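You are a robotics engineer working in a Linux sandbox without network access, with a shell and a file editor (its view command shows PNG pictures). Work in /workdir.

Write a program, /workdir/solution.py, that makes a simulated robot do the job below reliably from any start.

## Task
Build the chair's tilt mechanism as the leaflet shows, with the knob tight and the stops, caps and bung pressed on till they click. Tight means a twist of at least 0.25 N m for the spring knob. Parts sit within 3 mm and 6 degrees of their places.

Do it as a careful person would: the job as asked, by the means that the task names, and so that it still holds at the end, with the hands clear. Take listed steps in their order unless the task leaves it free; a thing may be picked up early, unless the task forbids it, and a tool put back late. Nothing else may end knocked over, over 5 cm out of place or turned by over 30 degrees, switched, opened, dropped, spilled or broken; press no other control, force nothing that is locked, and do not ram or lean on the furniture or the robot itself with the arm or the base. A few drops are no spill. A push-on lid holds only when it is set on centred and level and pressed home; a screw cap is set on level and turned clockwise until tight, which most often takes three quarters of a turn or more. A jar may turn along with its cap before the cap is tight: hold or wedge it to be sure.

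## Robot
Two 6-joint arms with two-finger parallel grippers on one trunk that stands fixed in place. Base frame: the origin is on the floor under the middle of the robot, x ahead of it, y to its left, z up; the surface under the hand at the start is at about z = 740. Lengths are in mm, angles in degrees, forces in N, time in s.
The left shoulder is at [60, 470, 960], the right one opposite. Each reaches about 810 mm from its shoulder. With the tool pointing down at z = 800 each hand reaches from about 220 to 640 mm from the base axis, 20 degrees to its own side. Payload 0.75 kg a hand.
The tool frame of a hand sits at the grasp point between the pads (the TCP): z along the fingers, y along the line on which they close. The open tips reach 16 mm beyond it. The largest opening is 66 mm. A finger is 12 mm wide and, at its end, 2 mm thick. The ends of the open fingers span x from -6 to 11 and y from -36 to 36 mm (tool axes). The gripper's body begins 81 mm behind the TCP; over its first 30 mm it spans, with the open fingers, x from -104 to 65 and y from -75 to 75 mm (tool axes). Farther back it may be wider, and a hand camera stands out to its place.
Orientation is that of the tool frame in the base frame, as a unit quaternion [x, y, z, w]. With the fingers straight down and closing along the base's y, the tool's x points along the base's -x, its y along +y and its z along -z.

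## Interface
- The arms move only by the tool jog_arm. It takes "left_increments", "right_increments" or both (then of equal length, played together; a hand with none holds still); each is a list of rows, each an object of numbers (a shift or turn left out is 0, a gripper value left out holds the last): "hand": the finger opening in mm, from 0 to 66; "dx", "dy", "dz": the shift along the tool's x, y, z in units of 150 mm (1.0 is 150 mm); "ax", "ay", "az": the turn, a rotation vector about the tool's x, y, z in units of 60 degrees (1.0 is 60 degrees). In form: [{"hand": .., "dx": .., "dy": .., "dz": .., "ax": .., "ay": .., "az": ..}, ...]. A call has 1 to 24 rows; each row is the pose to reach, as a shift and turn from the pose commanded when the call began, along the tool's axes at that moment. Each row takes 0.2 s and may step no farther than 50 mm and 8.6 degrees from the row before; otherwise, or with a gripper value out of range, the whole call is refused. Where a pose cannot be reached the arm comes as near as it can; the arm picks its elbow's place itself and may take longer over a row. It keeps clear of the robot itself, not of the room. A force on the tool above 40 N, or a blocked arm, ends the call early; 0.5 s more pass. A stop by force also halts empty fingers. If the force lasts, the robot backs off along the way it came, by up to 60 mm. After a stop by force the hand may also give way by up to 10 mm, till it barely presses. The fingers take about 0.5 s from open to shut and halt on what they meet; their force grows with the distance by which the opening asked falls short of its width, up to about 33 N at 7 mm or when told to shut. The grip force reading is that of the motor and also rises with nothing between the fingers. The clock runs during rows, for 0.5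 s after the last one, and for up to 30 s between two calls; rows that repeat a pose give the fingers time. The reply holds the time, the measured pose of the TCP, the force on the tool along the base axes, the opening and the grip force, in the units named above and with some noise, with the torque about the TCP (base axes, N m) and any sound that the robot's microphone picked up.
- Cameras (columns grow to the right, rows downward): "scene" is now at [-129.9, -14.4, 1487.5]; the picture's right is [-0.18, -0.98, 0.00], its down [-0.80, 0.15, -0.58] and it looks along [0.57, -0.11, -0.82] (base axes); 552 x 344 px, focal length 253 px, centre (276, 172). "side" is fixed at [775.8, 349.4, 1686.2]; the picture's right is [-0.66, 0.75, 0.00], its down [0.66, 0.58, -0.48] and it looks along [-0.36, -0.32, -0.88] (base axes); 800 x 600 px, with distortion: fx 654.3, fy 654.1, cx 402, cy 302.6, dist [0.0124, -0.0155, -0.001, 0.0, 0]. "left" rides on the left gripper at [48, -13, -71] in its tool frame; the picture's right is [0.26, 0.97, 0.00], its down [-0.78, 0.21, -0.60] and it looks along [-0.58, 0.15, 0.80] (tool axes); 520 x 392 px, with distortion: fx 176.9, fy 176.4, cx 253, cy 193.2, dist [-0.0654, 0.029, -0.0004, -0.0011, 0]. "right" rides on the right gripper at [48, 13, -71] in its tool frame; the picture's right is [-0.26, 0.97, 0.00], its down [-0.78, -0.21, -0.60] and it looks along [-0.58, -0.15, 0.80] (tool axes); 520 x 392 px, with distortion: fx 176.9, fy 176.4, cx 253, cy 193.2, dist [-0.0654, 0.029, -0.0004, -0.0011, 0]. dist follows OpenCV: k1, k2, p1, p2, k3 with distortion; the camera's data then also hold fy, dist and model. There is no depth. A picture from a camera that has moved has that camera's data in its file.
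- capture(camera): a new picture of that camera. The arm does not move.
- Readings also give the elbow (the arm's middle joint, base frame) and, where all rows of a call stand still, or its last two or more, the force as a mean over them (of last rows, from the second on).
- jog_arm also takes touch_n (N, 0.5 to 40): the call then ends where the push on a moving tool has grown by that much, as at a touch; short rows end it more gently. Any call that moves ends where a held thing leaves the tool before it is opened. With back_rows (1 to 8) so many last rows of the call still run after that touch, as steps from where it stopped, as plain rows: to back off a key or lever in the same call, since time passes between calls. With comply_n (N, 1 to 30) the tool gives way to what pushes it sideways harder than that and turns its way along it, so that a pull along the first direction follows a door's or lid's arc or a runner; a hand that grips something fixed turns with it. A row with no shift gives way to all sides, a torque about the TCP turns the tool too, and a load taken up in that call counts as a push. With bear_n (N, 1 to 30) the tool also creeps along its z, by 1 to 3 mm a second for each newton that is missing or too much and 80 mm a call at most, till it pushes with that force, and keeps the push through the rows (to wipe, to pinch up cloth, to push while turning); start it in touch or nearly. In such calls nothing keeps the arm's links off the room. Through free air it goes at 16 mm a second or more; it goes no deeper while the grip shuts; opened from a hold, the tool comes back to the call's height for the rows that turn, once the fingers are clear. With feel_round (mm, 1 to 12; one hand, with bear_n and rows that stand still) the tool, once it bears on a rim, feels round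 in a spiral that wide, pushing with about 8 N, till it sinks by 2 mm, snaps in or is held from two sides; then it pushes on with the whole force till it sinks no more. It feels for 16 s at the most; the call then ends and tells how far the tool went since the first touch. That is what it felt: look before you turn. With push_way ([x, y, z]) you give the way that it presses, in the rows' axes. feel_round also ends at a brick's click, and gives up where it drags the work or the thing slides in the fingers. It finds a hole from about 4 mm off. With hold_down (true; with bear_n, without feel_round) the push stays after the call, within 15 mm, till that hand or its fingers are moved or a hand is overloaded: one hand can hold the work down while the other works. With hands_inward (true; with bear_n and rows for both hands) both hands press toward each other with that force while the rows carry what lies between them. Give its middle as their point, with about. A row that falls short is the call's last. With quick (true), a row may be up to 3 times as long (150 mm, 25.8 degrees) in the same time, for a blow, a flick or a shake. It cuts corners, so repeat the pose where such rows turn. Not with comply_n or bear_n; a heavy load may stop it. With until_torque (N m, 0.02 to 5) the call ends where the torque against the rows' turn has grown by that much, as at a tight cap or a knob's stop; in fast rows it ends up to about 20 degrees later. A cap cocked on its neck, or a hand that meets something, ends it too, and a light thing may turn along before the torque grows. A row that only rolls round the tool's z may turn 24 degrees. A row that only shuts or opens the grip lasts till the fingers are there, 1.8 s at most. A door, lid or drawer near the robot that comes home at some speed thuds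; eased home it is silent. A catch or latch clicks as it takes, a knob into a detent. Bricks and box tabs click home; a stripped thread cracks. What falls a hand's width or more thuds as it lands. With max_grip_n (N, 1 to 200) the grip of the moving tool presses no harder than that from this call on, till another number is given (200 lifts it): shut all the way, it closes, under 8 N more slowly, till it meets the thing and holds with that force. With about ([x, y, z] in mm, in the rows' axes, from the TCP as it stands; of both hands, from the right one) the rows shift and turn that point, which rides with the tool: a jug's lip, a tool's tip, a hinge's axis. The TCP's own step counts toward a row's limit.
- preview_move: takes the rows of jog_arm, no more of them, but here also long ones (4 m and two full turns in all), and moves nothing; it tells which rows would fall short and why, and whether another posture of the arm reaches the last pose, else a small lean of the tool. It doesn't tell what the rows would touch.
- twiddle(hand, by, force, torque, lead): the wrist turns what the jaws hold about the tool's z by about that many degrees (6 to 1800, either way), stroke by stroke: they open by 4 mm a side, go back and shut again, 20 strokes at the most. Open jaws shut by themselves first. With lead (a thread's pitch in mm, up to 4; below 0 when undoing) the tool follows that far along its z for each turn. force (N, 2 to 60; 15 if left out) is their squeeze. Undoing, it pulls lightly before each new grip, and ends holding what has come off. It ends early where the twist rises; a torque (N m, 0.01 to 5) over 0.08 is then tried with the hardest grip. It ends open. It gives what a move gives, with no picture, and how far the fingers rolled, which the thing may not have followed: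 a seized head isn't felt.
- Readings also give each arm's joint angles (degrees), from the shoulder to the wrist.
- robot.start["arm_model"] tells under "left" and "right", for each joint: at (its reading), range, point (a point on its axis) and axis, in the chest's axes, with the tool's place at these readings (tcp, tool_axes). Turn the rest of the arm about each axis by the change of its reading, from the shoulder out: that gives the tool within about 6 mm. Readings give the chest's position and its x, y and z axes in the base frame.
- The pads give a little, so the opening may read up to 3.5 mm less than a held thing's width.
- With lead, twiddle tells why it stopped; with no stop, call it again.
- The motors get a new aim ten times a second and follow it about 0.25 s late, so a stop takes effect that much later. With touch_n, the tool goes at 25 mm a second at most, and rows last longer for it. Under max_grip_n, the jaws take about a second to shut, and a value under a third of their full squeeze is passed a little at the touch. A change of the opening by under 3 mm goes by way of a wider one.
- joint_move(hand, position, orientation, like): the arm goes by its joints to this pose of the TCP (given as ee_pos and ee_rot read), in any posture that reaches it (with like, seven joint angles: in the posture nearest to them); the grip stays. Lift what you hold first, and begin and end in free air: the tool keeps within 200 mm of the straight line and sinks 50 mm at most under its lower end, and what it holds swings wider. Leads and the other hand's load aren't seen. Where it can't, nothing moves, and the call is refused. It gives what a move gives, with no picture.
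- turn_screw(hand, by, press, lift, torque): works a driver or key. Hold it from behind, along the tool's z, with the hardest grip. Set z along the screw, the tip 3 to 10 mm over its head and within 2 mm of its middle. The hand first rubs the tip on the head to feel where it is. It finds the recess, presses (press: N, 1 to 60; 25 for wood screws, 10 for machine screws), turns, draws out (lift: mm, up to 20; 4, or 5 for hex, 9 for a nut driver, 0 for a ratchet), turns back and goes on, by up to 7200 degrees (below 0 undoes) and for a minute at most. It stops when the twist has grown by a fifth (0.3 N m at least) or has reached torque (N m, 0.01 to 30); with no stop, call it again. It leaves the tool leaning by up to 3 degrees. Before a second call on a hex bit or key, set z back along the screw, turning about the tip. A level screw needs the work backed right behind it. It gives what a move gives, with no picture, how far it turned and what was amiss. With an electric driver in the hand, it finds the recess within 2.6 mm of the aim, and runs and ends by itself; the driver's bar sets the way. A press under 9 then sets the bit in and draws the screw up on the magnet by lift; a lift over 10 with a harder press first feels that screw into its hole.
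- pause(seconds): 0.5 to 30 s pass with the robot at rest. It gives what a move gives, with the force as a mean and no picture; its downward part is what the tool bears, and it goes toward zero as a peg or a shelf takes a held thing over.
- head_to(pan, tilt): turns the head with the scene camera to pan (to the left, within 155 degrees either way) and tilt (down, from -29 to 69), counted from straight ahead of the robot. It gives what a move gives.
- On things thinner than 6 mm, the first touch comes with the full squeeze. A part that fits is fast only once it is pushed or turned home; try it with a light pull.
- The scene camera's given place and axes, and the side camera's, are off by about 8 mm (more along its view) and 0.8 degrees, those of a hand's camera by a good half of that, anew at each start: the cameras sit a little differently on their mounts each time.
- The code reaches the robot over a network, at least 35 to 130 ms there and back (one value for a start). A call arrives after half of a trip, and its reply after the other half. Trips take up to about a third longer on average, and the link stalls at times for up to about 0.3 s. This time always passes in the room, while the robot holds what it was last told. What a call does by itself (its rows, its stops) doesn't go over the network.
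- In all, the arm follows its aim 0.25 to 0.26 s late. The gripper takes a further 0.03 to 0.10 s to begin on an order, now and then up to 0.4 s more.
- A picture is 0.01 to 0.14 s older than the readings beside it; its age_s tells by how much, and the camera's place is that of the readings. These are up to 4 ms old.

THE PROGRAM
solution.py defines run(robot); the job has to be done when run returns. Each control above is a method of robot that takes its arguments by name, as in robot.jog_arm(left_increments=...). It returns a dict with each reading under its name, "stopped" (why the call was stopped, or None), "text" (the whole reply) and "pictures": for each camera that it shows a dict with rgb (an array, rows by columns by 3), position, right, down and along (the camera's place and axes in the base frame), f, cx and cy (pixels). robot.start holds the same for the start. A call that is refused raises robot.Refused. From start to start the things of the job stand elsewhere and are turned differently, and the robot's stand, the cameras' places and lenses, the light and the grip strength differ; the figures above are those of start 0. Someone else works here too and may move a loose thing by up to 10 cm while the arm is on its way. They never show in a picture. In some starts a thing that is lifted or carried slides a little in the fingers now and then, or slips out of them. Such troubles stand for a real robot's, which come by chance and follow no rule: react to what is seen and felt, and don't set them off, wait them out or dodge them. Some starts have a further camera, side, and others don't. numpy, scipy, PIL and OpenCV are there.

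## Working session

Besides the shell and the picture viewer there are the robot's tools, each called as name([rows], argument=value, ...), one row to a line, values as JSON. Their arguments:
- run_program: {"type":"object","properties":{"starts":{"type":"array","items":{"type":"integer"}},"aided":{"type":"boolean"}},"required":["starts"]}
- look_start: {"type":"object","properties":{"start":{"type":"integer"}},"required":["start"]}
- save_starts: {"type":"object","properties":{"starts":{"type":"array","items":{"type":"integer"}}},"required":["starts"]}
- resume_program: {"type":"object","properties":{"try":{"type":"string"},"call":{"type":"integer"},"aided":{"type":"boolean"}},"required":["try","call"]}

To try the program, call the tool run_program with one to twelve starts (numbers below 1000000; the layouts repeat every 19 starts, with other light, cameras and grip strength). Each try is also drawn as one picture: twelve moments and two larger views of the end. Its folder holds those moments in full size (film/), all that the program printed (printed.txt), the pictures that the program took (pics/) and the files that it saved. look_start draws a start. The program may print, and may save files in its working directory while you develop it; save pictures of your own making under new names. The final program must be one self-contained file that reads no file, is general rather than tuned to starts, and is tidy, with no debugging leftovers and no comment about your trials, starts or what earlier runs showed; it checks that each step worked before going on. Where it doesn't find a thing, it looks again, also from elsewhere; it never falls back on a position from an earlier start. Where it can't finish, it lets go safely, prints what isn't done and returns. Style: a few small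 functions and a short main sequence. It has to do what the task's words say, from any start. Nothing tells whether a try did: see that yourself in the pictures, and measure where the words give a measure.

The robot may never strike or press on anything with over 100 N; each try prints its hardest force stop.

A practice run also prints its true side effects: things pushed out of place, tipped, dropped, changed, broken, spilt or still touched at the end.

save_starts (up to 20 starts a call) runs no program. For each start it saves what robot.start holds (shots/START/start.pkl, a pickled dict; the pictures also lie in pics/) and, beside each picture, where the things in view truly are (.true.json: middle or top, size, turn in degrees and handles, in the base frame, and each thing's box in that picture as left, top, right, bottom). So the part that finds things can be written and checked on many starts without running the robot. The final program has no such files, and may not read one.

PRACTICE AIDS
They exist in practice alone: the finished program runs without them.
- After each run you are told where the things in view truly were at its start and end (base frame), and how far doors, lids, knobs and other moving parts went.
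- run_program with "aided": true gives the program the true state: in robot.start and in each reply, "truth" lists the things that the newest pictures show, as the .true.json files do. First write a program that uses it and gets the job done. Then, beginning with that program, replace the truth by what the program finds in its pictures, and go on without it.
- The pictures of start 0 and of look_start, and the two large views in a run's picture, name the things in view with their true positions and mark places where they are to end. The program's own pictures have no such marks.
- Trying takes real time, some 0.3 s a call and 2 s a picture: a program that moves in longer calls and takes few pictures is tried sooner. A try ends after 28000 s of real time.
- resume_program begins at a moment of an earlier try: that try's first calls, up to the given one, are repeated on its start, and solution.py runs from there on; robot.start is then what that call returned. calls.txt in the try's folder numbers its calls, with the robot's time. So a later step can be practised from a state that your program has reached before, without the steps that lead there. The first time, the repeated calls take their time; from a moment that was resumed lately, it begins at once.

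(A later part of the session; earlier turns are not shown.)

```bash
cd /workdir/src; cat edge.py find.py survey.py
```

```text
from geo import *

HUES = {"yellow": (0.16, -1.0), "red": (1.1, -0.08), "blue": (-0.35, 0.5), "orange": (0.83, -0.66),
        "green": (-0.65, -0.34), "brass": (0.2, -0.75), "wood": (0.17, -0.27)}


def colour_cast(views):
    """The colour that grey things have in a camera's pictures."""
    colours = np.vstack([view.rgb[::4, ::4].reshape(-1, 3) for view in views]) + 4
    grey = colours[(np.ptp(np.log(colours), axis=1) < 0.3) & (colours.mean(1) > 70)]
    return np.median(grey / grey[:, 1:2], axis=0) if len(grey) > 200 else np.ones(3)


def look_of(view, paint):
    """A map that is high where the picture has this paint."""
    if paint not in view.maps:
        if "rgb" not in view.maps:
            view.maps["rgb"] = np.log(cv2.GaussianBlur(view.rgb, (0, 0), 0.6) / view.white + 8).astype(np.float32)
        r, g, b = cv2.split(view.maps["rgb"])
        tint = np.hypot(r - g, b - g)
        if paint == "":
            out = 0 * g
        elif paint in ("dark", "finger"):
            out = -np.maximum(g, r)
        elif paint in ("steel", "white"):
            out = 0.5 * b - 1.5 * tint
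        elif paint == "wood":
            out = np.maximum(0.3 - np.hypot(r - g - HUES[paint][0], b - g - HUES[paint][1]), -0.1)
        else:
            along = unit(HUES[paint])
            u, v = (r - g) * along[0] + (b - g) * along[1], (r - g) * along[1] - (b - g) * along[0]
            out = np.clip(u - np.abs(v), 0, 1.5)
        view.maps[paint] = out.astype(np.float32)
    return view.maps[paint]


def sample(image, pixels):
    p = pixels.astype(np.float32)
    return cv2.remap(image, p[..., 0], p[..., 1], cv2.INTER_LINEAR, borderMode=cv2.BORDER_REPLICATE)


def outline(view, body, others=(), step=2.5):
    """The body's visible edges between unlike paints, and the creases of bare steel: points, outward normals, paints."""
    solids, T = body
    rows, creases = [], all(s.paint in ("steel", None) for s in solids)
    for s in solids:
        e = s.edges(inv(T @ s.place)[:3, 3], step)
        rows.append(np.c_[apply(s.place, e[:, :3]), e[:, 3:] @ s.place[:3, :3].T])
    rows = np.vstack(rows)
    P = apply(T, rows[:, :3])
    uv = view.pixels(P)
    keep = (P[:, 2] > 15) & view.inside(uv, 4)
    rows, P, uv = rows[keep], P[keep], uv[keep]
    along = unit(view.pixels(P + 0.05 * rows[:, 3:] @ T[:3, :3].T) - uv)
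    normal = np.c_[along[:, 1], -along[:, 0]]
    offsets = np.array([-2.0, -0.15, 0.15, 2.0])[:, None, None]
    depth, paint, face = (a.reshape(4, -1) for a in
                          cast([body, *others], view.rays(uv + offsets * normal).reshape(-1, 3)))
    far = np.linalg.norm(P, axis=1)
    keep = (depth[1:3].max(0) > far - 1.0) & (np.abs(depth[1:3].min(0) - far) < 4)
    keep &= (paint[1] != paint[2]) | (creases & (face[1] != face[2]))
    keep &= (paint[0] == paint[1]) & (paint[2] == paint[3]) & ~np.any(paint == "veil", axis=0)
    flip = depth[0] > depth[3]
    normal[flip], paint[:, flip] = -normal[flip], paint[::-1, flip]
    return rows[keep, :3], normal[keep], paint[1, keep], paint[2, keep]


def contrast(view, pixels, behind, ahead):
    """For rows of pixels across edges: how much more each looks like the paint behind than the one ahead."""
    out = np.zeros(pixels.shape[:2], np.float32)
    for paints, sign in ((behind, 1), (ahead, -1)):
        for paint in set(paints):
            out[paints == paint] += sign * sample(look_of(view, paint), pixels[paints == paint])
    return out


def grey_on_grey(behind, ahead):
    """The edges at which either side may be the lighter one."""
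    return (behind == ahead) | (np.isin(behind, ("steel", "white")) & (ahead == ""))


def find_edges(view, uv, normal, behind, ahead, reach):
    """How far along its normal each edge lies in the picture, and how clear it is."""
    s = np.arange(-reach - 2, reach + 2.1, 0.5)
    pixels = uv[:, None] + s[:, None] * normal[:, None]
    level = contrast(view, pixels, behind, ahead)
    fall = level[:, 2:-6] - level[:, 6:-2]
    faint = grey_on_grey(behind, ahead)
    if faint.any():
        level = sample(look_of(view, "dark"), pixels[faint])
        fall[faint] = np.maximum(fall[faint], np.abs(level[:, 2:-6] - level[:, 6:-2]) * (fall[faint] > -0.3))
    best = (np.sqrt(np.maximum(fall, 0)) * np.exp(-0.5 * (s[4:-4] / (1.2 * reach)) ** 2)).argmax(1)
    rows = np.arange(len(uv))
    shift = s[4:-4][best]
    for _ in range(2):
        colours = sample(view.rgb, uv[:, None] + (shift[:, None] + np.arange(-4, 5) * 0.4)[..., None] * normal[:, None])
        jump = colours[:, 0] - colours[:, -1]
        share = np.einsum("nsc,nc->ns", colours - colours[:, -1:], jump) / ((jump ** 2).sum(1)[:, None] + 1e-6)
        shift = shift + np.clip((np.clip(share, -0.2, 1.2).sum(1) - 4.5) * 0.4, -0.6, 0.6)
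    clear = np.clip((fall[rows, best] - 0.06) / 0.2, 0, 1) * np.clip(np.linalg.norm(jump, axis=1) / 25, 0, 1)
    return shift, clear


def fit(scenes, spread, reaches=(8, 5, 3, 2), start=None, step=2.5):
    """Moves models onto their edges in pictures.

    A scene is (view, solids, pose in the camera as a function of the unknowns, other bodies
    as such a function). The unknowns are expected at zero within their spread, and each
    outline may look a little too wide or narrow. Returns the unknowns, their covariance, and
    for each scene the count of edge points that fit and of all.
    """
    n = len(spread)
    spread = np.r_[spread, np.full(len(scenes), 0.4)]
    x = np.r_[np.zeros(n) if start is None else start, np.zeros(len(scenes))]
    for reach in reaches:
        found = []
        for view, solids, where, others in scenes:
            P, normal, behind, ahead = outline(view, (solids, where(x[:n])), others(x[:n]), step)
            uv = view.pixels(apply(where(x[:n]), P))
            shift, clear = find_edges(view, uv, normal, behind, ahead, reach) if len(P) else (uv[:, 0], uv[:, 0])
            found.append((view, where, P, normal, uv + shift[:, None] * normal, clear))

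        def misses(x):
            return np.concatenate([((view.pixels(apply(where(x[:n]), P)) - goal) * normal).sum(1) + wider
                                   for (view, where, P, normal, goal, _), wider in zip(found, x[n:])])

        clear = np.concatenate([f[-1] for f in found])
        r = misses(x)
        J = np.column_stack([(misses(x + d) - r) / 0.01 for d in 0.01 * np.eye(len(x))])
        for scale in np.geomspace(reach, max(0.45, reach / 6), 6):
            w = clear / (1 + (r / scale) ** 2) ** 2 / max(1.0, scale) ** 2
            information = J.T @ (w[:, None] * J) + np.diag(spread ** -2)
            x = x - np.linalg.solve(information, J.T @ (w * r) + x / spread ** 2)
            r = misses(x)
    good = np.split((np.abs(r) < 1) & (clear > 0.2), np.cumsum([len(f[2]) for f in found])[:-1])
    return x[:n], np.linalg.inv(information)[:n, :n], [(int(g.sum()), len(g)) for g in good]


def scan(view, body, others, moves, width=2.0, step=3.0):
    """How well the body's outline suits the picture after each of these moves (poses in the camera)."""
    P, normal, behind, ahead = outline(view, body, others, step)
    if len(P) < 8:
        return np.zeros(len(moves))
    uv = view.pixels(np.einsum("mij,nj->nmi", moves[:, :3, :3], P) + moves[:, :3, 3])
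    fall = sum(s * contrast(view, uv - s * width * normal[:, None], behind, ahead) for s in (1, -1))
    faint = grey_on_grey(behind, ahead)
    if faint.any():
        across, along = (np.abs(sum(s * sample(look_of(view, "dark"), uv[faint] + s * width * way[faint, None]) for s in (1, -1)))
                         for way in (normal, normal[:, ::-1] * (1, -1)))
        fall[faint] = np.where(fall[faint] > -0.3, np.maximum(fall[faint], 2.4 * (across - along)), fall[faint])
    return np.tanh(fall / 0.6).mean(0)


def grid(*axes):
    return np.stack(np.meshgrid(*axes, indexing="ij"), -1).reshape(-1, len(axes))
from survey import *

TRAYS = {1: (334, 228), -1: (316, 210)}
LEAFLET = [Block([(x, y, z) for x, z in ((20, 0), (220, 0), (165, 260)) for y in (-275, 215)], "veil")]
HOMES = {"rocker": 760, "lever": CRADLE, "pin": CRADLE, "bush": CRADLE, "pin cap": CRADLE, "lever cap": CRADLE,
         "seat": 760, "washer": 762}


def mosaic(views, images, z):
    """The views' images, laid together on the level z."""
    layers = [overhead(view, image, z) for view, image in zip(views, images)]
    return sum(image * weight for image, weight in layers) / (sum(weight for _, weight in layers) + np.float32(1e-3))


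def match(image, shape, rim):
    """How much higher the image is within the shape than just round it, wherever the shape is put."""
    shape = np.pad(shape, rim + 1)
    far = cv2.distanceTransform(1 - shape, cv2.DIST_L2, 5)
    ring = (far > 1) & (far <= rim + 1)
    return cv2.filter2D(image, -1, (shape / shape.sum() - ring / ring.sum()).astype(np.float32))


def footprint(solids, T):
    polygons = [apply(T @ s.place, s.corners)[:, 1::-1] / CELL for s in solids]
    n = int(np.abs(np.vstack(polygons)).max()) + 1
    shape = np.zeros((2 * n + 1,) * 2, np.uint8)
    for points in polygons:
        cv2.fillConvexPoly(shape, cv2.convexHull(np.round((points + n) * 8).astype(np.int32)), 1, shift=3)
    return shape


class Tray:
    def __init__(self, views, side):
        self.side, self.half = side, np.divide(TRAYS[side], 2)
        self.solids = [box(self.half[0] * np.array((-1, 1)), self.half[1] * np.array((-1, 1)), (0, TRAY - TABLE), "wood")]
        wood, best = mosaic(views, [look_of(v, "wood").clip(0, 0.2) for v in views], TRAY), (-np.inf,)
        for yaw in range(-25, 26):
            score = match(wood, footprint(self.solids, flat(0, 0, yaw)), 6) * (FLOOR[..., 1] * side > 0)
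            best = max(best, (score.max(), *FLOOR.reshape(-1, 2)[score.argmax()], yaw))
        self.place = flat(*best[1:], TABLE)

    def outside(self, points):
        """How far the points lie beyond the tray's rim."""
        return (np.abs((points[..., :2] - self.place[:2, 3]) @ self.place[:2, :2]) - self.half).max(-1)


class Table:
    """The table's near edge, the two trays, and the room that the leaflet takes behind them."""

    def __init__(self, views):
        self.trays = [Tray(views, side) for side in (1, -1)]
        behind = max(tray.place[0, 3] + tray.half[0] for tray in self.trays), np.mean([tray.place[1, 3] for tray in self.trays])
        self.bodies = [(tray.solids, tray.place) for tray in self.trays] + [(LEAFLET, flat(*behind, 0, TABLE))]
        bare = np.all([tray.outside(FLOOR) > 0 for tray in self.trays], axis=0) & (np.abs(FLOOR[..., 1]) < 450)
        self.edge = FLOOR[0, 0, 0]
        light = mosaic(views, [self.excess(view, "white", []) for view in views], TABLE)
        rows = np.array([np.median(row[cells]) for row, cells in zip(light, bare)])[:bare.sum(1).clip(345).argmin() + 4]
        self.edge = FLOOR[np.argmax(np.cumsum(-0.15 - rows.clip(-0.3, 0))), 0, 0]

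    def excess(self, view, paint, known):
        """How much more each pixel looks like the paint than is usual on the surface behind it."""
        if ("ground", self.edge) not in view.maps:
            top = [box((self.edge, 900), (-660, 660), (TABLE - 1, TABLE), "table")]
            ground = paints_in(view, view.seen(self.bodies + known + [(top, np.eye(4))]))
            grounds = ("table", "wood", "dark")
            view.maps["ground", self.edge] = ([enlarge(view, ground != p) < 0.5 for p in grounds],
                                              enlarge(view, np.isin(ground, grounds)) > 0.5)
        look, (surfaces, shown) = look_of(view, paint), view.maps["ground", self.edge]
        usual = np.max([np.where(pixels, np.median(look[pixels]) if pixels.any() else 0, -9) for pixels in surfaces], axis=0)
        return np.where(shown, look - usual, 0).astype(np.float32)

    def suits(self, tray, points):
        """Where a part may rest on this tray, or on the table if there is none."""
        if tray:
            return tray.outside(points) < 8
        return np.all([t.outside(points) > -8 for t in self.trays], axis=0) & (points[..., 0] > self.edge)


def resting(name, tilt, yaw):
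    """The part's pose on the level zero with its middle over the origin; when it lies, it points along the yaw."""
    R = turn(Z, yaw) @ turn(Y, -tilt)
    return pose((*(R @ -middle(name))[:2], -(corners(name) @ R[2]).min()), R)


def homes(name, trays):
    """The ways in which the part may lie on its stand, each with its tray."""
    turns = [tray.place[:3, :3] @ (frame(tray.side * Y, Z) if HOMES[name] == CRADLE else np.eye(3)) for tray in trays]
    return [(pose((*(R @ -middle(name))[:2], HOMES[name]), R), tray) for R, tray in zip(turns, trays)]


def rests(name, trays):
    """The ways in which the part may lie about, each with the tray that it needs, if any."""
    step = 8 if np.ptp(corners(name), axis=0).max() > 100 else 30
    return [(pose((TRAY if tray else TABLE) * Z) @ resting(name, tilt, yaw), tray) for tilt in KINDS[name].tilts
            for yaw in range(0, 180 if tilt == 90 else 360 if tilt % 180 or step < 30 else 1, step) for tray in (None, *trays)]


def all_rests(name, trays):
    return rests(name, trays) + (homes(name, trays) if name in HOMES else [])


def likely_spots(name, views, ways, table, taken, count):
    """The spots at which the pictures look most like the part."""
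    best, maps = np.zeros(FLOOR.shape[:2]), {}
    for way in ways:
        z, score = 6 * round(apply(way[0], middle(name))[2] / 6), 0
        for paint in {s.paint for s in MODELS[name]} - {None}:
            if (paint, z) not in maps:
                maps[paint, z] = mosaic(views, [table.excess(view, paint, taken).clip(0) for view in views], z)
            score = score + match(maps[paint, z], footprint([s for s in MODELS[name] if s.paint == paint], way[0]), 3)
        best = np.maximum(best, score * table.suits(way[1], FLOOR))
    spots = []
    while len(spots) < count and best.max() > 0.03:
        spot = FLOOR.reshape(-1, 2)[best.argmax()]
        best[np.linalg.norm(FLOOR - spot, axis=2) < 22] = 0
        if all(clearance(np.c_[np.tile(spot, (7, 1)), np.linspace(748, 784, 7)], body) > 2 for body in taken):
            spots.append(spot)
    return spots


def best_views(views, point, count):
    """The views that have the point nearest and in the clear."""
    cell = tuple(np.clip(np.round((point[:2] - FLOOR[0, 0]) / CELL), 0, np.subtract(FLOOR.shape[:2], 1)).astype(int))
    weights = [overhead(view, view.rgb[:1, :1], 6 * round(point[2] / 6))[1][cell] for view in views]
    return [views[k] for k in np.argsort(weights)[::-1][:count] if weights[k] > 0.15 * max(weights)]


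def likeness(name, place, views, bodies, moves=np.eye(4)[None], width=1.5):
    """How much the pictures look like the part at this place, after each of these moves in the room."""
    return np.mean([scan(v, (MODELS[name], inv(v.place) @ place), v.seen(bodies), inv(v.place) @ moves @ place, width, 2.5)
                    for v in views], axis=0)


def shifts(reach, step=1.5):
    return np.array([pose((x, y, 0)) for x, y in grid(*[np.arange(-reach, reach + 0.1, step)] * 2)])


def adjust(name, guess, views, bodies, spread, about=None, reaches=(6, 4, 3, 2)):
    """The part's pose from a guess whose spread is given along the axes of the pose 'about'."""
    about = pose(apply(guess, middle(name))) if about is None else about

    def where(x):
        return about @ to_pose(x) @ inv(about) @ guess

    scenes = [(v, MODELS[name], lambda x, v=v: inv(v.place) @ where(x), lambda x, o=v.seen(bodies): o) for v in views]
    x, _, counts = fit(scenes, spread, reaches, None, 1.5)
    adjust.last = x, np.sum(counts, axis=0) #dbg
    return where(x)


def identify(name, spot, views, ways, table, bodies, reach):
    """How much the pictures look like the part near the spot, and how it lies there."""
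    ways = [pose((*spot, 0)) @ way[0] for way in ways if table.suits(way[1], spot)]
    views = best_views(views, apply(ways[0], middle(name)), 3) if ways else []
    if not views:
        return 0, None
    moves = shifts(reach, max(1.5, reach / 18))
    scores = [likeness(name, T, views, bodies, moves, 2 + reach // 30) for T in ways]
    found = [moves[scores[k].argmax()] @ ways[k] for k in np.argsort(np.max(scores, axis=1))[::-1][:3]]
    sway = 12 if min(abs(tray.outside(spot)) for tray in table.trays) < KINDS[name].width / 2 + 5 else 2
    found = [adjust(name, T, views, bodies, (4, 4, 3, sway, sway, 8), reaches=(5, 4, 3, 2, 2)) for T in found]
    return max(((likeness(name, T, views, bodies)[0] + 0.03 * (T[2, 2] > 0.95), T) for T in found), key=lambda f: f[0])


def detect(name, views, ways, table, taken, count):
    """The likeliest poses of the part in the pictures, best first."""
    spots = likely_spots(name, views, ways, table, taken, count)
    found = [identify(name, spot, views, ways, table, table.bodies + taken, 7.5) for spot in spots]
    say('detect', name, *['%.2f(%d %d)' % (s, *T[:2, 3]) for s, T in found if s])
    return [T for score, T in sorted(found, key=lambda f: -f[0]) if score > 0.3]


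def bore_seen(name, place, views):
    """Above zero if the pictures show the part's blind hole at the end where it should be and not at the other."""
    size, total = corners(name).max(0), 0
    disc = np.array([(x, y, 0) for x, y in grid(*[np.linspace(-0.7, 0.7, 15) * size[0]] * 2) if np.hypot(x, y) < 0.7 * size[0]])
    for view in views:
        T = inv(view.place) @ place
        for sign, points in ((1, disc), (-1, disc + size[2] * Z)):
            dark = sample(look_of(view, "dark"), view.pixels(apply(T, points))[None])[0]
            inner = np.linalg.norm(disc, axis=1) < 0.45 * size[0]
            facing = sign * unit(apply(T, points.mean(0))) @ T[:3, 2]
            total += sign * max(facing - 0.15, 0) * (dark[inner].max() - np.percentile(dark, 30) - 0.25)
    return total
from dbg import *

CELL = 2.5
FLOOR = np.stack(np.meshgrid(np.arange(150, 820, CELL), np.arange(-720, 720, CELL), indexing="ij"), -1)


def paints_in(view, bodies):
    """The paint that every fourth pixel shows of these bodies."""
    h, w = view.rgb.shape[:2]
    pixels = grid(np.arange(1.5, h, 4), np.arange(1.5, w, 4))[:, ::-1]
    return cast(bodies, view.rays(pixels))[1].reshape(-1, (w + 2) // 4)


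def enlarge(view, mask):
    """A coarse mask at the size of the picture, shrunk from its edges."""
    return cv2.resize(cv2.erode(mask.astype(np.float32), np.ones((3, 3))), view.rgb.shape[1::-1])


def overhead(view, image, z):
    """The image as it lies on the level z, and how well each cell of that level is seen."""
    if "clear" not in view.maps:
        view.maps["clear"] = enlarge(view, paints_in(view, view.veils) == "")
    if z not in view.maps:
        P = apply(inv(view.place), np.dstack([FLOOR, np.full(FLOOR.shape[:2], z)]))
        uv = view.pixels(P).astype(np.float32)
        weight = sample(view.maps["clear"], uv) * view.inside(uv) * (P[..., 2] > 0)
        view.maps[z] = uv, (weight * (250 / np.linalg.norm(P, axis=2)) ** 3).astype(np.float32)
    uv, weight = view.maps[z]
    return sample(image, uv), weight


def find_plate(view):
    """The plate's pose as the head sees it, but for half a turn."""
    dark, seen = overhead(view, look_of(view, "dark"), TABLE)
    dark = np.where(seen > 0, np.tanh(2 * (dark - np.percentile(dark[seen > 0], 40)) - 1), 0).astype(np.float32)
    cells, best = grid(*[np.arange(-64, 65) * CELL] * 2), (-np.inf,)
    for yaw in range(0, 180, 4):
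        out = (np.abs(cells @ turn(Z, yaw)[:2, :2]) - (75, 110)).max(1).reshape(129, 129)
        inner, rim = (out < -2), (out > 2) & (out < 16)
        score = cv2.filter2D(dark, -1, (inner / inner.sum() - rim / rim.sum()).astype(np.float32))
        best = max(best, (score.max(), *FLOOR.reshape(-1, 2)[score.argmax()], yaw))
    return flat(*best[1:], TABLE)


def plate_in(view, guess, doubt):
    """The plate's pose in the camera from a guess in the room that may be so many mm off, and the share that fits."""
    T, plate = inv(view.place) @ guess, MODELS["plate"]
    if doubt:
        steps = np.arange(-doubt, doubt + 0.1, 4.0)
        moves = T @ np.array([flat(*g) for g in grid(steps, steps, np.arange(-12, 13, 3))])
        T = moves[np.argmax(scan(view, (plate, T), view.veils, moves, 5, 9))]
    spread, reaches = ((10, 10, 10, 3, 3, 3), (16, 10, 6, 4, 3, 2)) if doubt else ((4, 4, 4, 1.5, 1.5, 1.5), (10, 6, 4, 3, 2))
    x, _, ((good, count),) = fit([(view, plate, lambda x: T @ to_pose(x), lambda x: view.veils)], spread, reaches)
    return T @ to_pose(x), good / max(count, 60)


def stud_score(view, T):
    steel, rest = ([s for s in MODELS["plate"] if (s.paint == "steel") == want] for want in (True, False))
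    return scan(view, (steel, T), view.veils + [(rest, T)], T[None], 1.5, 2)[0]


def fit_errors(arms, sights, plate):
    """Finds the errors of both arms' readings from their sights of the plate; returns its pose."""
    def misses(x):
        at = flat(*x[18:], TABLE)
        out = [to_vector(inv(seen) @ inv(arm.true(q, x[9 * arms.index(arm):][:9]) @ arm.mount) @ at) * (1, 1, 1, 3, 3, 3)
               for arm, q, seen in sights]
        return np.r_[np.ravel(out), x[:18] / np.tile((1, 1, 1, 4, 4, 4, 8, 8, 8), 2)]

    found = least_squares(misses, np.r_[arms[0].error, arms[1].error, plate[:2, 3], heading_of(plate[:, 0])], loss="soft_l1")
    for k, arm in enumerate(arms):
        arm.error = found.x[9 * k:][:9]
    say('   errors', np.abs(found.fun[:-18].reshape(-1, 6)).mean(0), np.abs(found.fun[:-18].reshape(-1, 6)).max(0))
    return flat(*found.x[18:], TABLE)


def tour(arm, spot):
    """Pictures of the spot from all round."""
    views, back = [], arm.outward(spot) + 180
    for turned, pitch, distance in ((50, -25, 230), (0, -40, 220), (-40, -25, 230), (-70, 0, 230),
                                    (-110, 35, 210), (-130, 20, 210), (-130, 45, 220)):
        for more, nearer in ((0, 0), (10, 0), (20, 0), (20, 40), (20, 80), (20, 120)):
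            at = spot + nearer * turn(Z, back) @ X
            T = arm.viewpoint(at, back - turned * arm.side, pitch + (more if abs(turned) > 90 else -more), distance)
            T[2, 3] = max(T[2, 3], 875)
            if arm.posture(T) is not None:
                arm.travel(T, 10 if len(views) == 2 else 66, 875)
                views.append(arm.look())
                break
    return views


def sweep(arm):
    """Pictures of the table on the arm's side."""
    views = []
    for x, y, heading, pitch in ((500, 240, -120, 30), (550, 260, -90, 10), (540, 340, -30, 30), (460, 390, -30, 30),
                                 (420, 340, -90, 30), (370, 390, -90, -5)):
        arm.travel(pose((x, y * arm.side, 940), tool_axes(heading * arm.side, pitch)), 66)
        views.append(arm.look())
    arm.park()
    return views


def calibrate(robot, arms):
    """Looks round, and finds the plate and the errors of the arms. Returns the plate's pose and the pictures."""
    for arm in arms:
        arm.park(66)
    robot.head_to(pan=0, tilt=52)
    plate = find_plate(View(robot.capture(camera="scene")["pictures"]["scene"]))
    tours, found = [(tour(arm, plate[:3, 3] + 20 * Z), sweep(arm)) for arm in arms], []
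    for arm, (near, far) in zip(arms, tours):
        arm.white = colour_cast(near + far)
        arm.fit_mount([arm.situate(view) for view in near + far[:2]])
        found += [(arm, view, plate_in(arm.situate(view), plate, 56)[0]) for view in near]
    half = max((flat(0, 0, 0), flat(0, 0, 180)), key=lambda H: sum(stud_score(view, T @ H) for _, view, T in found))
    fits, plate = [(arm, view, *plate_in(view, view.place @ T @ half, 0)) for arm, view, T in found], plate @ half
    for least in (0.75, 0.7):
        sights = [(arm, view.q, T) for arm, view, T, share in fits if share > least]
        say(' '.join('%d' % (100 * f[-1]) for f in fits))
        if min(sum(sight[0] is arm for sight in sights) for arm in arms) < 3:
            raise Trouble("the plate was not found")
        plate = fit_errors(arms, sights, plate)
        fits = [(arm, view, *plate_in(arm.situate(view), plate, 0)) for arm, view, _ in found]
    if np.median([f[-1] for f in fits]) < 0.6:
        raise Trouble("the plate did not lie still")
    return plate, [arm.situate(view) for arm, (near, far) in zip(arms, tours) for view in near + far]
```

```bash
cd /workdir; cat src/geo.py; cat tmp/sv.py tmp/rp.py
```

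```text
import cv2
import numpy as np
from scipy.spatial import ConvexHull
from scipy.spatial.transform import Rotation

X, Y, Z = np.eye(3)


def unit(v):
    v = np.asarray(v, float)
    return v / np.maximum(np.linalg.norm(v, axis=-1, keepdims=True), 1e-12)


def pose(p=(0, 0, 0), R=None):
    T = np.eye(4)
    T[:3, 3] = p
    if R is not None:
        T[:3, :3] = R
    return T


def turn(axis, degrees):
    return Rotation.from_rotvec(unit(axis) * np.radians(degrees)).as_matrix()


def inv(T):
    return pose(-T[:3, :3].T @ T[:3, 3], T[:3, :3].T)


def apply(T, points):
    return np.asarray(points, float) @ T[:3, :3].T + T[:3, 3]


def to_pose(v):
    """Pose from a shift in mm and a rotation vector in degrees."""
    return pose(v[:3], Rotation.from_rotvec(v[3:6], degrees=True).as_matrix())


def to_vector(T):
    return np.r_[T[:3, 3], Rotation.from_matrix(T[:3, :3]).as_rotvec(degrees=True)]


def flat(x, y, yaw, z=0):
    return pose((x, y, z), turn(Z, yaw))


def heading_of(v):
    return np.degrees(np.arctan2(v[1], v[0]))


def wrapped(degrees):
    return (degrees + 180) % 360 - 180


def frame(z, x=None):
    """Axes with the given z, and x as near as possible to the given one."""
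    z = unit(z)
    if x is None:
        x = X if abs(z[0]) < 0.8 else Y
    y = unit(np.cross(z, x))
    return np.column_stack([np.cross(y, z), y, z])


def dots(a, b, step):
    """Points and tangents along a straight edge."""
    n = max(2, int(round(np.linalg.norm(b - a) / step)))
    return np.c_[a + np.outer((np.arange(n) + 0.5) / n, b - a), np.tile(unit(b - a), (n, 1))]


def ball(points):
    """Centre and radius of a ball round the points."""
    return np.r_[points.mean(0), np.linalg.norm(points - points.mean(0), axis=1).max() + 0.1]


class Block:
    """A convex body with flat faces. Without paint it is a hole."""

    def __init__(self, corners, paint):
        self.place, self.paint, self.corners = np.eye(4), paint, np.array(corners, float)
        self.ball = ball(self.corners)
        self.planes = np.unique(ConvexHull(self.corners).equations.round(7) + 0.0, axis=0)
        on = np.abs(self.corners @ self.planes[:, :3].T + self.planes[:, 3]) < 1e-4
        self.sides = [(self.corners[i], self.corners[j])
                      for i in range(len(on)) for j in range(i) if (on[i] & on[j]).sum() > 1]

    def span(self, eye, rays):
        """Where each ray enters and leaves, and the numbers of the faces there."""
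        slope = rays @ self.planes[:, :3].T
        t = -(self.planes[:, :3] @ eye + self.planes[:, 3]) / np.where(slope == 0, 1e-9, slope)
        near, far = np.where(slope < 0, t, -np.inf), np.where(slope >= 0, t, np.inf)
        return near.max(1), far.min(1), near.argmax(1), far.argmin(1)

    def edges(self, eye, step):
        return np.vstack([dots(a, b, step) for a, b in self.sides])

    def distance(self, points):
        return (points @ self.planes[:, :3].T + self.planes[:, 3]).max(1)


class Rod:
    """A cylinder or a blunt cone along an axis. Without paint it is a hole."""

    def __init__(self, radius, start, end, paint, at=(0, 0, 0), axis=Z):
        self.place = pose(np.add(at, axis * start), frame(axis * np.sign(end - start)))
        self.paint, self.radii, self.length = paint, np.broadcast_to(radius, 2), abs(end - start)
        self.taper = (self.radii[1] - self.radii[0]) / self.length
        self.corners = np.array([(r * np.cos(a), r * np.sin(a), z) for r, z in zip(self.radii, (0, self.length))
                                 for a in np.arange(8) * np.pi / 4])
        self.ball = ball(apply(self.place, self.corners))

    def span(self, eye, rays):
        dz = np.where(rays[:, 2] == 0, 1e-9, rays[:, 2])
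        flat = np.sort(np.c_[-eye[2] / dz, (self.length - eye[2]) / dz], axis=1)
        r, dr = self.radii[0] + self.taper * eye[2], self.taper * dz
        A, B = (rays[:, :2] ** 2).sum(1) - dr * dr + 1e-12, rays[:, :2] @ eye[:2] - r * dr
        root = np.sqrt(np.maximum(B * B - A * (eye[:2] @ eye[:2] - r * r), 0))
        a, b = (-B - root) / A, (-B + root) / A
        a, b = np.where((A < 0) & (dr < 0), -np.inf, a), np.where((A < 0) & (dr > 0), np.inf, b)
        return np.maximum(a, flat[:, 0]), np.minimum(b, flat[:, 1]), 1 * (a > flat[:, 0]), 1 * (b < flat[:, 1])

    def edges(self, eye, step):
        out = []
        for r, z in zip(self.radii, (0, self.length)):
            a = np.linspace(0, 2 * np.pi, max(12, int(round(6.3 * r / step))), endpoint=False)
            out.append(np.c_[r * np.cos(a), r * np.sin(a), 0 * a + z, -np.sin(a), np.cos(a), 0 * a])
        wide = np.arccos(np.clip((self.radii[0] + self.taper * eye[2]) / max(np.hypot(*eye[:2]), 1e-6), -1, 1))
        for a in np.arctan2(eye[1], eye[0]) + np.array([-wide, wide]):
            side = np.array([np.cos(a), np.sin(a), 0])
            out.append(dots(side * self.radii[0], side * self.radii[1] + Z * self.length, step))
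        return np.vstack(out)

    def distance(self, points):
        z = points[:, 2]
        return np.maximum(np.hypot(points[:, 0], points[:, 1]) - self.radii.max(), np.maximum(-z, z - self.length))


def clearance(points, body, limit=25):
    """The least distance, up to a limit, of the points from a body, which is a list of solids with its pose."""
    solids, T = body
    points = apply(inv(T), points)
    near = [(s, ((points - s.ball[:3]) ** 2).sum(1) < (s.ball[3] + limit) ** 2) for s in solids if s.paint is not None]
    return min([limit] + [s.distance(apply(inv(s.place), points[some])).min() for s, some in near if some.any()])


def box(xs, ys, zs, paint):
    return Block([(x, y, z) for x in xs for y in ys for z in zs], paint)


def cast(bodies, rays):
    """Distance, paint and face that each ray from the origin meets first.

    A body is a list of solids with its pose; its holes go through that body alone.
    """
    depth, paint, face = np.full(len(rays), np.inf), np.full(len(rays), "", "U8"), np.full(len(rays), -1)
    ahead, count = unit(rays.sum(0)), 0
    spread = np.arccos(min(1, (rays @ ahead).min(initial=1)))
    for solids, T in bodies:
        balls = np.array([s.ball for s in solids])
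        centres = apply(T, balls[:, :3])
        far = np.linalg.norm(centres, axis=1)
        off = np.arccos(np.clip(centres @ ahead / far, -1, 1)) - np.arcsin(np.minimum(balls[:, 3] / far, 1))
        solids = [s for s, near in zip(solids, (off < spread) | (far < balls[:, 3])) if near]
        spans = []
        for s in solids:
            back = inv(T @ s.place)
            spans.append(s.span(back[:3, 3], rays @ back[:3, :3].T))
        holes = [span for s, span in zip(solids, spans) if s.paint is None]
        for s, (near, far, side, _) in zip(solids, spans):
            count += 1000
            if s.paint is None:
                continue
            for k, (a, b, _, wall) in enumerate(holes):
                inside = (a <= near + 1e-6) & (near < b)
                near, side = np.where(inside, b, near), np.where(inside, 20 * (k + 1) + wall, side)
            hit = (near < far - 1e-5) & (far > 0) & (near < depth)
            depth[hit], paint[hit], face[hit] = near[hit], s.paint, count + side[hit]
    return depth, paint, face


class View:
    """One picture with its lens; points are in the camera's frame."""

    def __init__(self, picture):
        self.f = np.array([picture["f"], picture.get("fy", picture["f"])])
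        self.centre = np.array([picture["cx"], picture["cy"]])
        self.dist = np.array(picture.get("dist", np.zeros(5)), float)
        axes = np.column_stack([picture[k] for k in ("right", "down", "along")])
        self.place = pose(picture["position"], Rotation.from_matrix(axes).as_matrix())
        self.rgb, self.white, self.maps, self.veils = picture["rgb"].astype(np.float32), np.ones(3), {}, []

    def _bend(self, q):
        k1, k2, p1, p2, k3 = self.dist
        x, y = q[..., 0], q[..., 1]
        r = np.minimum(x * x + y * y, 6.0)
        g = 1 + r * (k1 + r * (k2 + r * k3))
        return np.stack([x * g + 2 * p1 * x * y + p2 * (r + 2 * x * x),
                         y * g + 2 * p2 * x * y + p1 * (r + 2 * y * y)], -1)

    def pixels(self, points):
        return self._bend(points[..., :2] / np.maximum(points[..., 2:], 1e-3)) * self.f + self.centre

    def rays(self, pixels):
        goal = (np.asarray(pixels, float) - self.centre) / self.f
        q = goal.copy()
        for _ in range(12):
            q += 0.85 * (goal - self._bend(q))
        return unit(np.concatenate([q, np.ones(q.shape[:-1] + (1,))], -1))

    def seen(self, bodies):
        """The room's bodies as they lie in the camera's frame, with what hides them."""
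        back = inv(self.place)
        return self.veils + [(solids, back @ T) for solids, T in bodies]

    def inside(self, pixels, margin=3):
        h, w = self.rgb.shape[:2]
        return np.all((pixels > margin) & (pixels < (w - 1 - margin, h - 1 - margin)), axis=-1)


from rp import *
import time,glob
from load import load
for m in (job,find): m.say=lambda *a:None
for run in sys.argv[1:]:
    t0=time.time()
    if run.startswith('041'):
        plate,views,close,truth=load(f'/workdir/runs/{run}');B=Bench.__new__(Bench);B.robot=None
        B.arms=[Arm(type('R',(),{'start':pickle.load(open('/workdir/shots/0/start.pkl','rb'))}),h) for h in('left','right')]
    else:
        r=Run(run);B=r.b;n=min(int(f.split('_')[-1][:-4]) for f in glob.glob(f'/workdir/runs/{run}/state_*'));views=r.views(1,n)[-26:];plate=B.plate;truth=views[-1].truth
        T={}
        for v in views:
            for t in v.truth: T[t['name'],round(t['centre'][0]/30),round(t['centre'][1]/30)]=t
        truth=list(T.values())
    B.loose,B.fitted,B.stands,B.zone=[],[],[],[]
    job.calibrate=lambda *a:(plate,views);job.survey(B);out=[]
    for p in B.loose:
        L=[t for t in truth if NAMES.get(t['name'])==p.name]
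        e=min([np.linalg.norm(p.middle()-t['centre']) for t in L]+[999]) if p.place is not None else 999
        if e>7: out.append((p.name,round(e)))
    print(run,out,B.table.edge,B.site[:2,3],round(time.time()-t0))
import sys,pickle,io;sys.path.insert(0,'/workdir/src');sys.path.append('/workdir/dev')
import job,arm as A,dbg,find,hands,survey,plan,aid
from job import *
from aid import NAMES
def _say(*a): print(*a)
for m in (job,A,dbg,find,hands,survey,plan): m.say=_say
class Run:
    def __init__(s,run,state=None):
        import glob
        d=f'/workdir/runs/{run}/';s.start,s.log,s.base=pickle.load(open(d+'log.pkl','rb'));s.notes=pickle.load(open(d+'notes.pkl','rb'))
        L=sorted(int(f.split('_')[-1][:-4]) for f in glob.glob(d+'state_*.pkl'));state=max([L[0]]+[k for k in L if k<=(state or 0)])
        class U(pickle.Unpickler):
            def persistent_load(_,k): return None if k=='robot' else s.start if k=='reply' else getattr(job,k)
        s.b=U(open(d+f'state_{state}.pkl','rb')).load()[1]['bench']
        t=s.b.table
        if len(t.bodies)<3:
            t.bodies.append((LEAFLET,flat(max(tray.place[0,3]+tray.half[0] for tray in t.trays),np.mean([tray.place[1,3] for tray in t.trays]),0,TABLE)))
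    def entry(s,n): return s.log[n-1-s.base]
    def view(s,n):
        name,k,o=s.entry(n);a=s.b.arms[k['camera']=='right'];m=n
        while s.entry(m)[0]!='jog_arm': m-=1
        a.read(s.entry(m)[2]);v=View(o['pictures'][a.hand]);v.q,v.gap,v.arm,v.truth,v.n=a.q,a.gap,a,o.get('truth'),n
        return a.situate(v)
    def views(s,a,b): return [s.view(n) for n in range(a,b+1) if s.entry(n)[0]=='capture' and s.entry(n)[1]['camera']!='scene']
```

```bash
cd /workdir; grep -l "log.pkl" tmp/*.py *.py dev/*.py | head -40; cat build.py; cat tmp/o.py; cat show.py; cat tmp/calls.py
```

```text
tmp/bias.py
tmp/bias2.py
tmp/calls.py
tmp/fr.py
tmp/heard.py
tmp/jl.py
tmp/l2.py
tmp/l3.py
tmp/lead.py
tmp/prof.py
tmp/rect.py
tmp/replay.py
tmp/rp.py
show.py
solution.py
dev/base0.py
dev/sheet.py
dev/t10.py
dev/t2.py
dev/viz.py
"""build.py MAIN [RUN:CALL] [final]"""
import sys, re, base64, zlib
args = sys.argv[1:]
final = 'final' in args
res = [a for a in args if ':' in a]
extra = [a for a in args if ':' not in a and a != 'final']
mods = [m for m in 'geo edge parts arm dbg survey find plan hands job'.split() if not (final and m == 'dbg')]
import os
mods = [m for m in mods if os.path.exists(f'/workdir/src/{m}.py')] + extra
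imports, body = [], []
for m in mods:
    keep = []
    for l in open(f'/workdir/src/{m}.py').read().split('\n'):
        if re.match(r'from \w+ import \*', l): continue
        if final and (re.match(r'\s*(say|noted|checkpoint|verify|\w+\.note)\(', l) or l.endswith('#dbg')): continue
        if re.match(r'(import |from \S+ import )', l):
            if l not in imports: imports.append(l)
        elif l == 'RESUME = None' and res:
            run, call = res[0].split(':')
            keep.append('RESUME = %r' % base64.b64encode(zlib.compress(open(f'/workdir/runs/{run}/state_{call}.pkl', 'rb').read())).decode())
        else: keep.append(l)
    body.append('\n'.join(keep).strip('\n'))
head = open('/workdir/src/head.txt').read() if os.path.exists('/workdir/src/head.txt') else ''
open('/workdir/solution.py', 'w').write(head + '\n'.join(sorted(imports, key=lambda l: (l.startswith('from'), l))) + '\n\n' + '\n\n\n'.join(body) + '\n')
"""o.py RUN [from step] [to step] [level]"""
import sys,re
lo=int(sys.argv[2]) if len(sys.argv)>2 else -1;hi=int(sys.argv[3]) if len(sys.argv)>3 else 99;lv=int(sys.argv[4]) if len(sys.argv)>4 else 0
k=-1;line=''
for l in open(f'/workdir/runs/{sys.argv[1]}/out.txt'):
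    l=re.sub(r'array\(|\)|np\.\w+\(','',l.rstrip());l=re.sub(r'(\d)\.(?=[ \],])',r'\1',l);l=re.sub(r'(\.\d\d)\d+',r'\1',l);l=re.sub(r'\s+',' ',l).replace('[ ','[').replace(' ]',']').replace('-0 ','0 ').replace('-0]','0]').strip()
    if l.startswith('====='): k=int(l.split()[1])
    if not lo<=k<=hi or l.startswith('CHECK'): continue
    w=l.split()[0] if l else ''
    if w=='land' and lv<3: continue
    if re.match(r'u\d+$|L$',w):
        if lv>=1: line+=' '+w+re.sub(r' \[\] #\d+','',l[len(w):]).replace(' [','[',1)
        elif w=='L': line+='L'
        else: line+='u'
        continue
    if lv<2 and (l.startswith(('plate [','held ','first ','second ','grasp ','plate at','seated','true ')) ): continue
    if line: print('   ',line);line=''
    print(l[:190])
if line: print('   ',line)
import sys;sys.path.insert(0,'/workdir/src');sys.path.append('/workdir/dev')
from dbg import *
from sheet import sheet
run=sys.argv[1];st,log,*base=pickle.load(open(f'/workdir/runs/{run}/log.pkl','rb'));log=[('',)]*(base[0] if base else 0)+log;notes=pickle.load(open(f'/workdir/runs/{run}/notes.pkl','rb'))
N={}
for n in notes: N[n[0]]=n
idx=[i for i,l in enumerate(log) if l[0]=='capture']
if len(sys.argv)<3 or '-' in sys.argv[2]:
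    a,b=map(int,sys.argv[2].split('-')) if len(sys.argv)>2 else (0,9999)
    print(' '.join('%d%s'%(i+1,log[i][1]['camera'][0]+('*' if i in N else '')) for i in idx if a<=i+1<=b));sys.exit()
sel=[int(a)-1 for a in sys.argv[2].split(',')];z=float(sys.argv[3]) if len(sys.argv)>3 else 2
crop=[int(int(a)*z) for a in (sys.argv[4] if len(sys.argv)>4 else '0,260,60,460').split(',')]
ims=[]
for i in sel:
    v=View(list(log[i][2]['pictures'].values())[0]);im=cv2.resize((255*(v.rgb/255)**.7).astype(np.uint8),None,fx=z,fy=z,interpolation=cv2.INTER_CUBIC)
    if i in N:
        _,h,mount,gap,B=N[i];B=[(MODELS[n] if isinstance(n,str) else n,T) for n,T in B];F=[(FINGERS[s],inv(mount)@pose(Y*s*gap/2)) for s in(-1,1)]
        for k,b in enumerate(B):
            P=outline(v,b,F+B[:k]+B[k+1:],2)[0]
            for p in v.pixels(apply(b[1],P)): cv2.circle(im,tuple(np.round(((p+.5)*z-.5)*16).astype(int)),11,[(0,255,0),(255,0,255),(0,255,255)][min(k,2)],-1,cv2.LINE_AA,4)
    ims.append(im[crop[0]:crop[1],crop[2]:crop[3]])
sheet(ims,max(1,min(len(ims),1700//ims[0].shape[1])),labels=[s+1 for s in sel])
import sys,pickle,numpy as np
sys.path.insert(0,'/workdir/src')
np.set_printoptions(precision=1,suppress=True,linewidth=200)
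def extra(reply):
    return [l for l in reply['text'].split('\n') if l and not l.startswith(('left_', 'right_', 'chest', 'head pan', 'time_s', 'left joints', 'right joints', 'stops so far'))]
st,log,base=pickle.load(open(f'/workdir/runs/{sys.argv[1]}/log.pkl','rb'))
a,b=int(sys.argv[2]),int(sys.argv[3])
for i in range(a,b+1):
    n,k,o=log[i-1-base]
    if n=='capture':
        print(i,'capture',k['camera'],[(t['name'],t['centre']) for t in o.get('truth',[]) if len(sys.argv)>4 and sys.argv[4] in t['name']]);continue
    h='left' if 'left_increments' in k else 'right'
    rows=k.get(h+'_increments',[{}])
    print(i,o['time_s'],h[0],len(rows),rows[0].get('hand',''),np.array(o[h+'_ee_pos']),'gap',o[h+'_finger_gap'],'F',np.array(o[h+'_ft_force']),[l[:90] for l in extra(o)])
```

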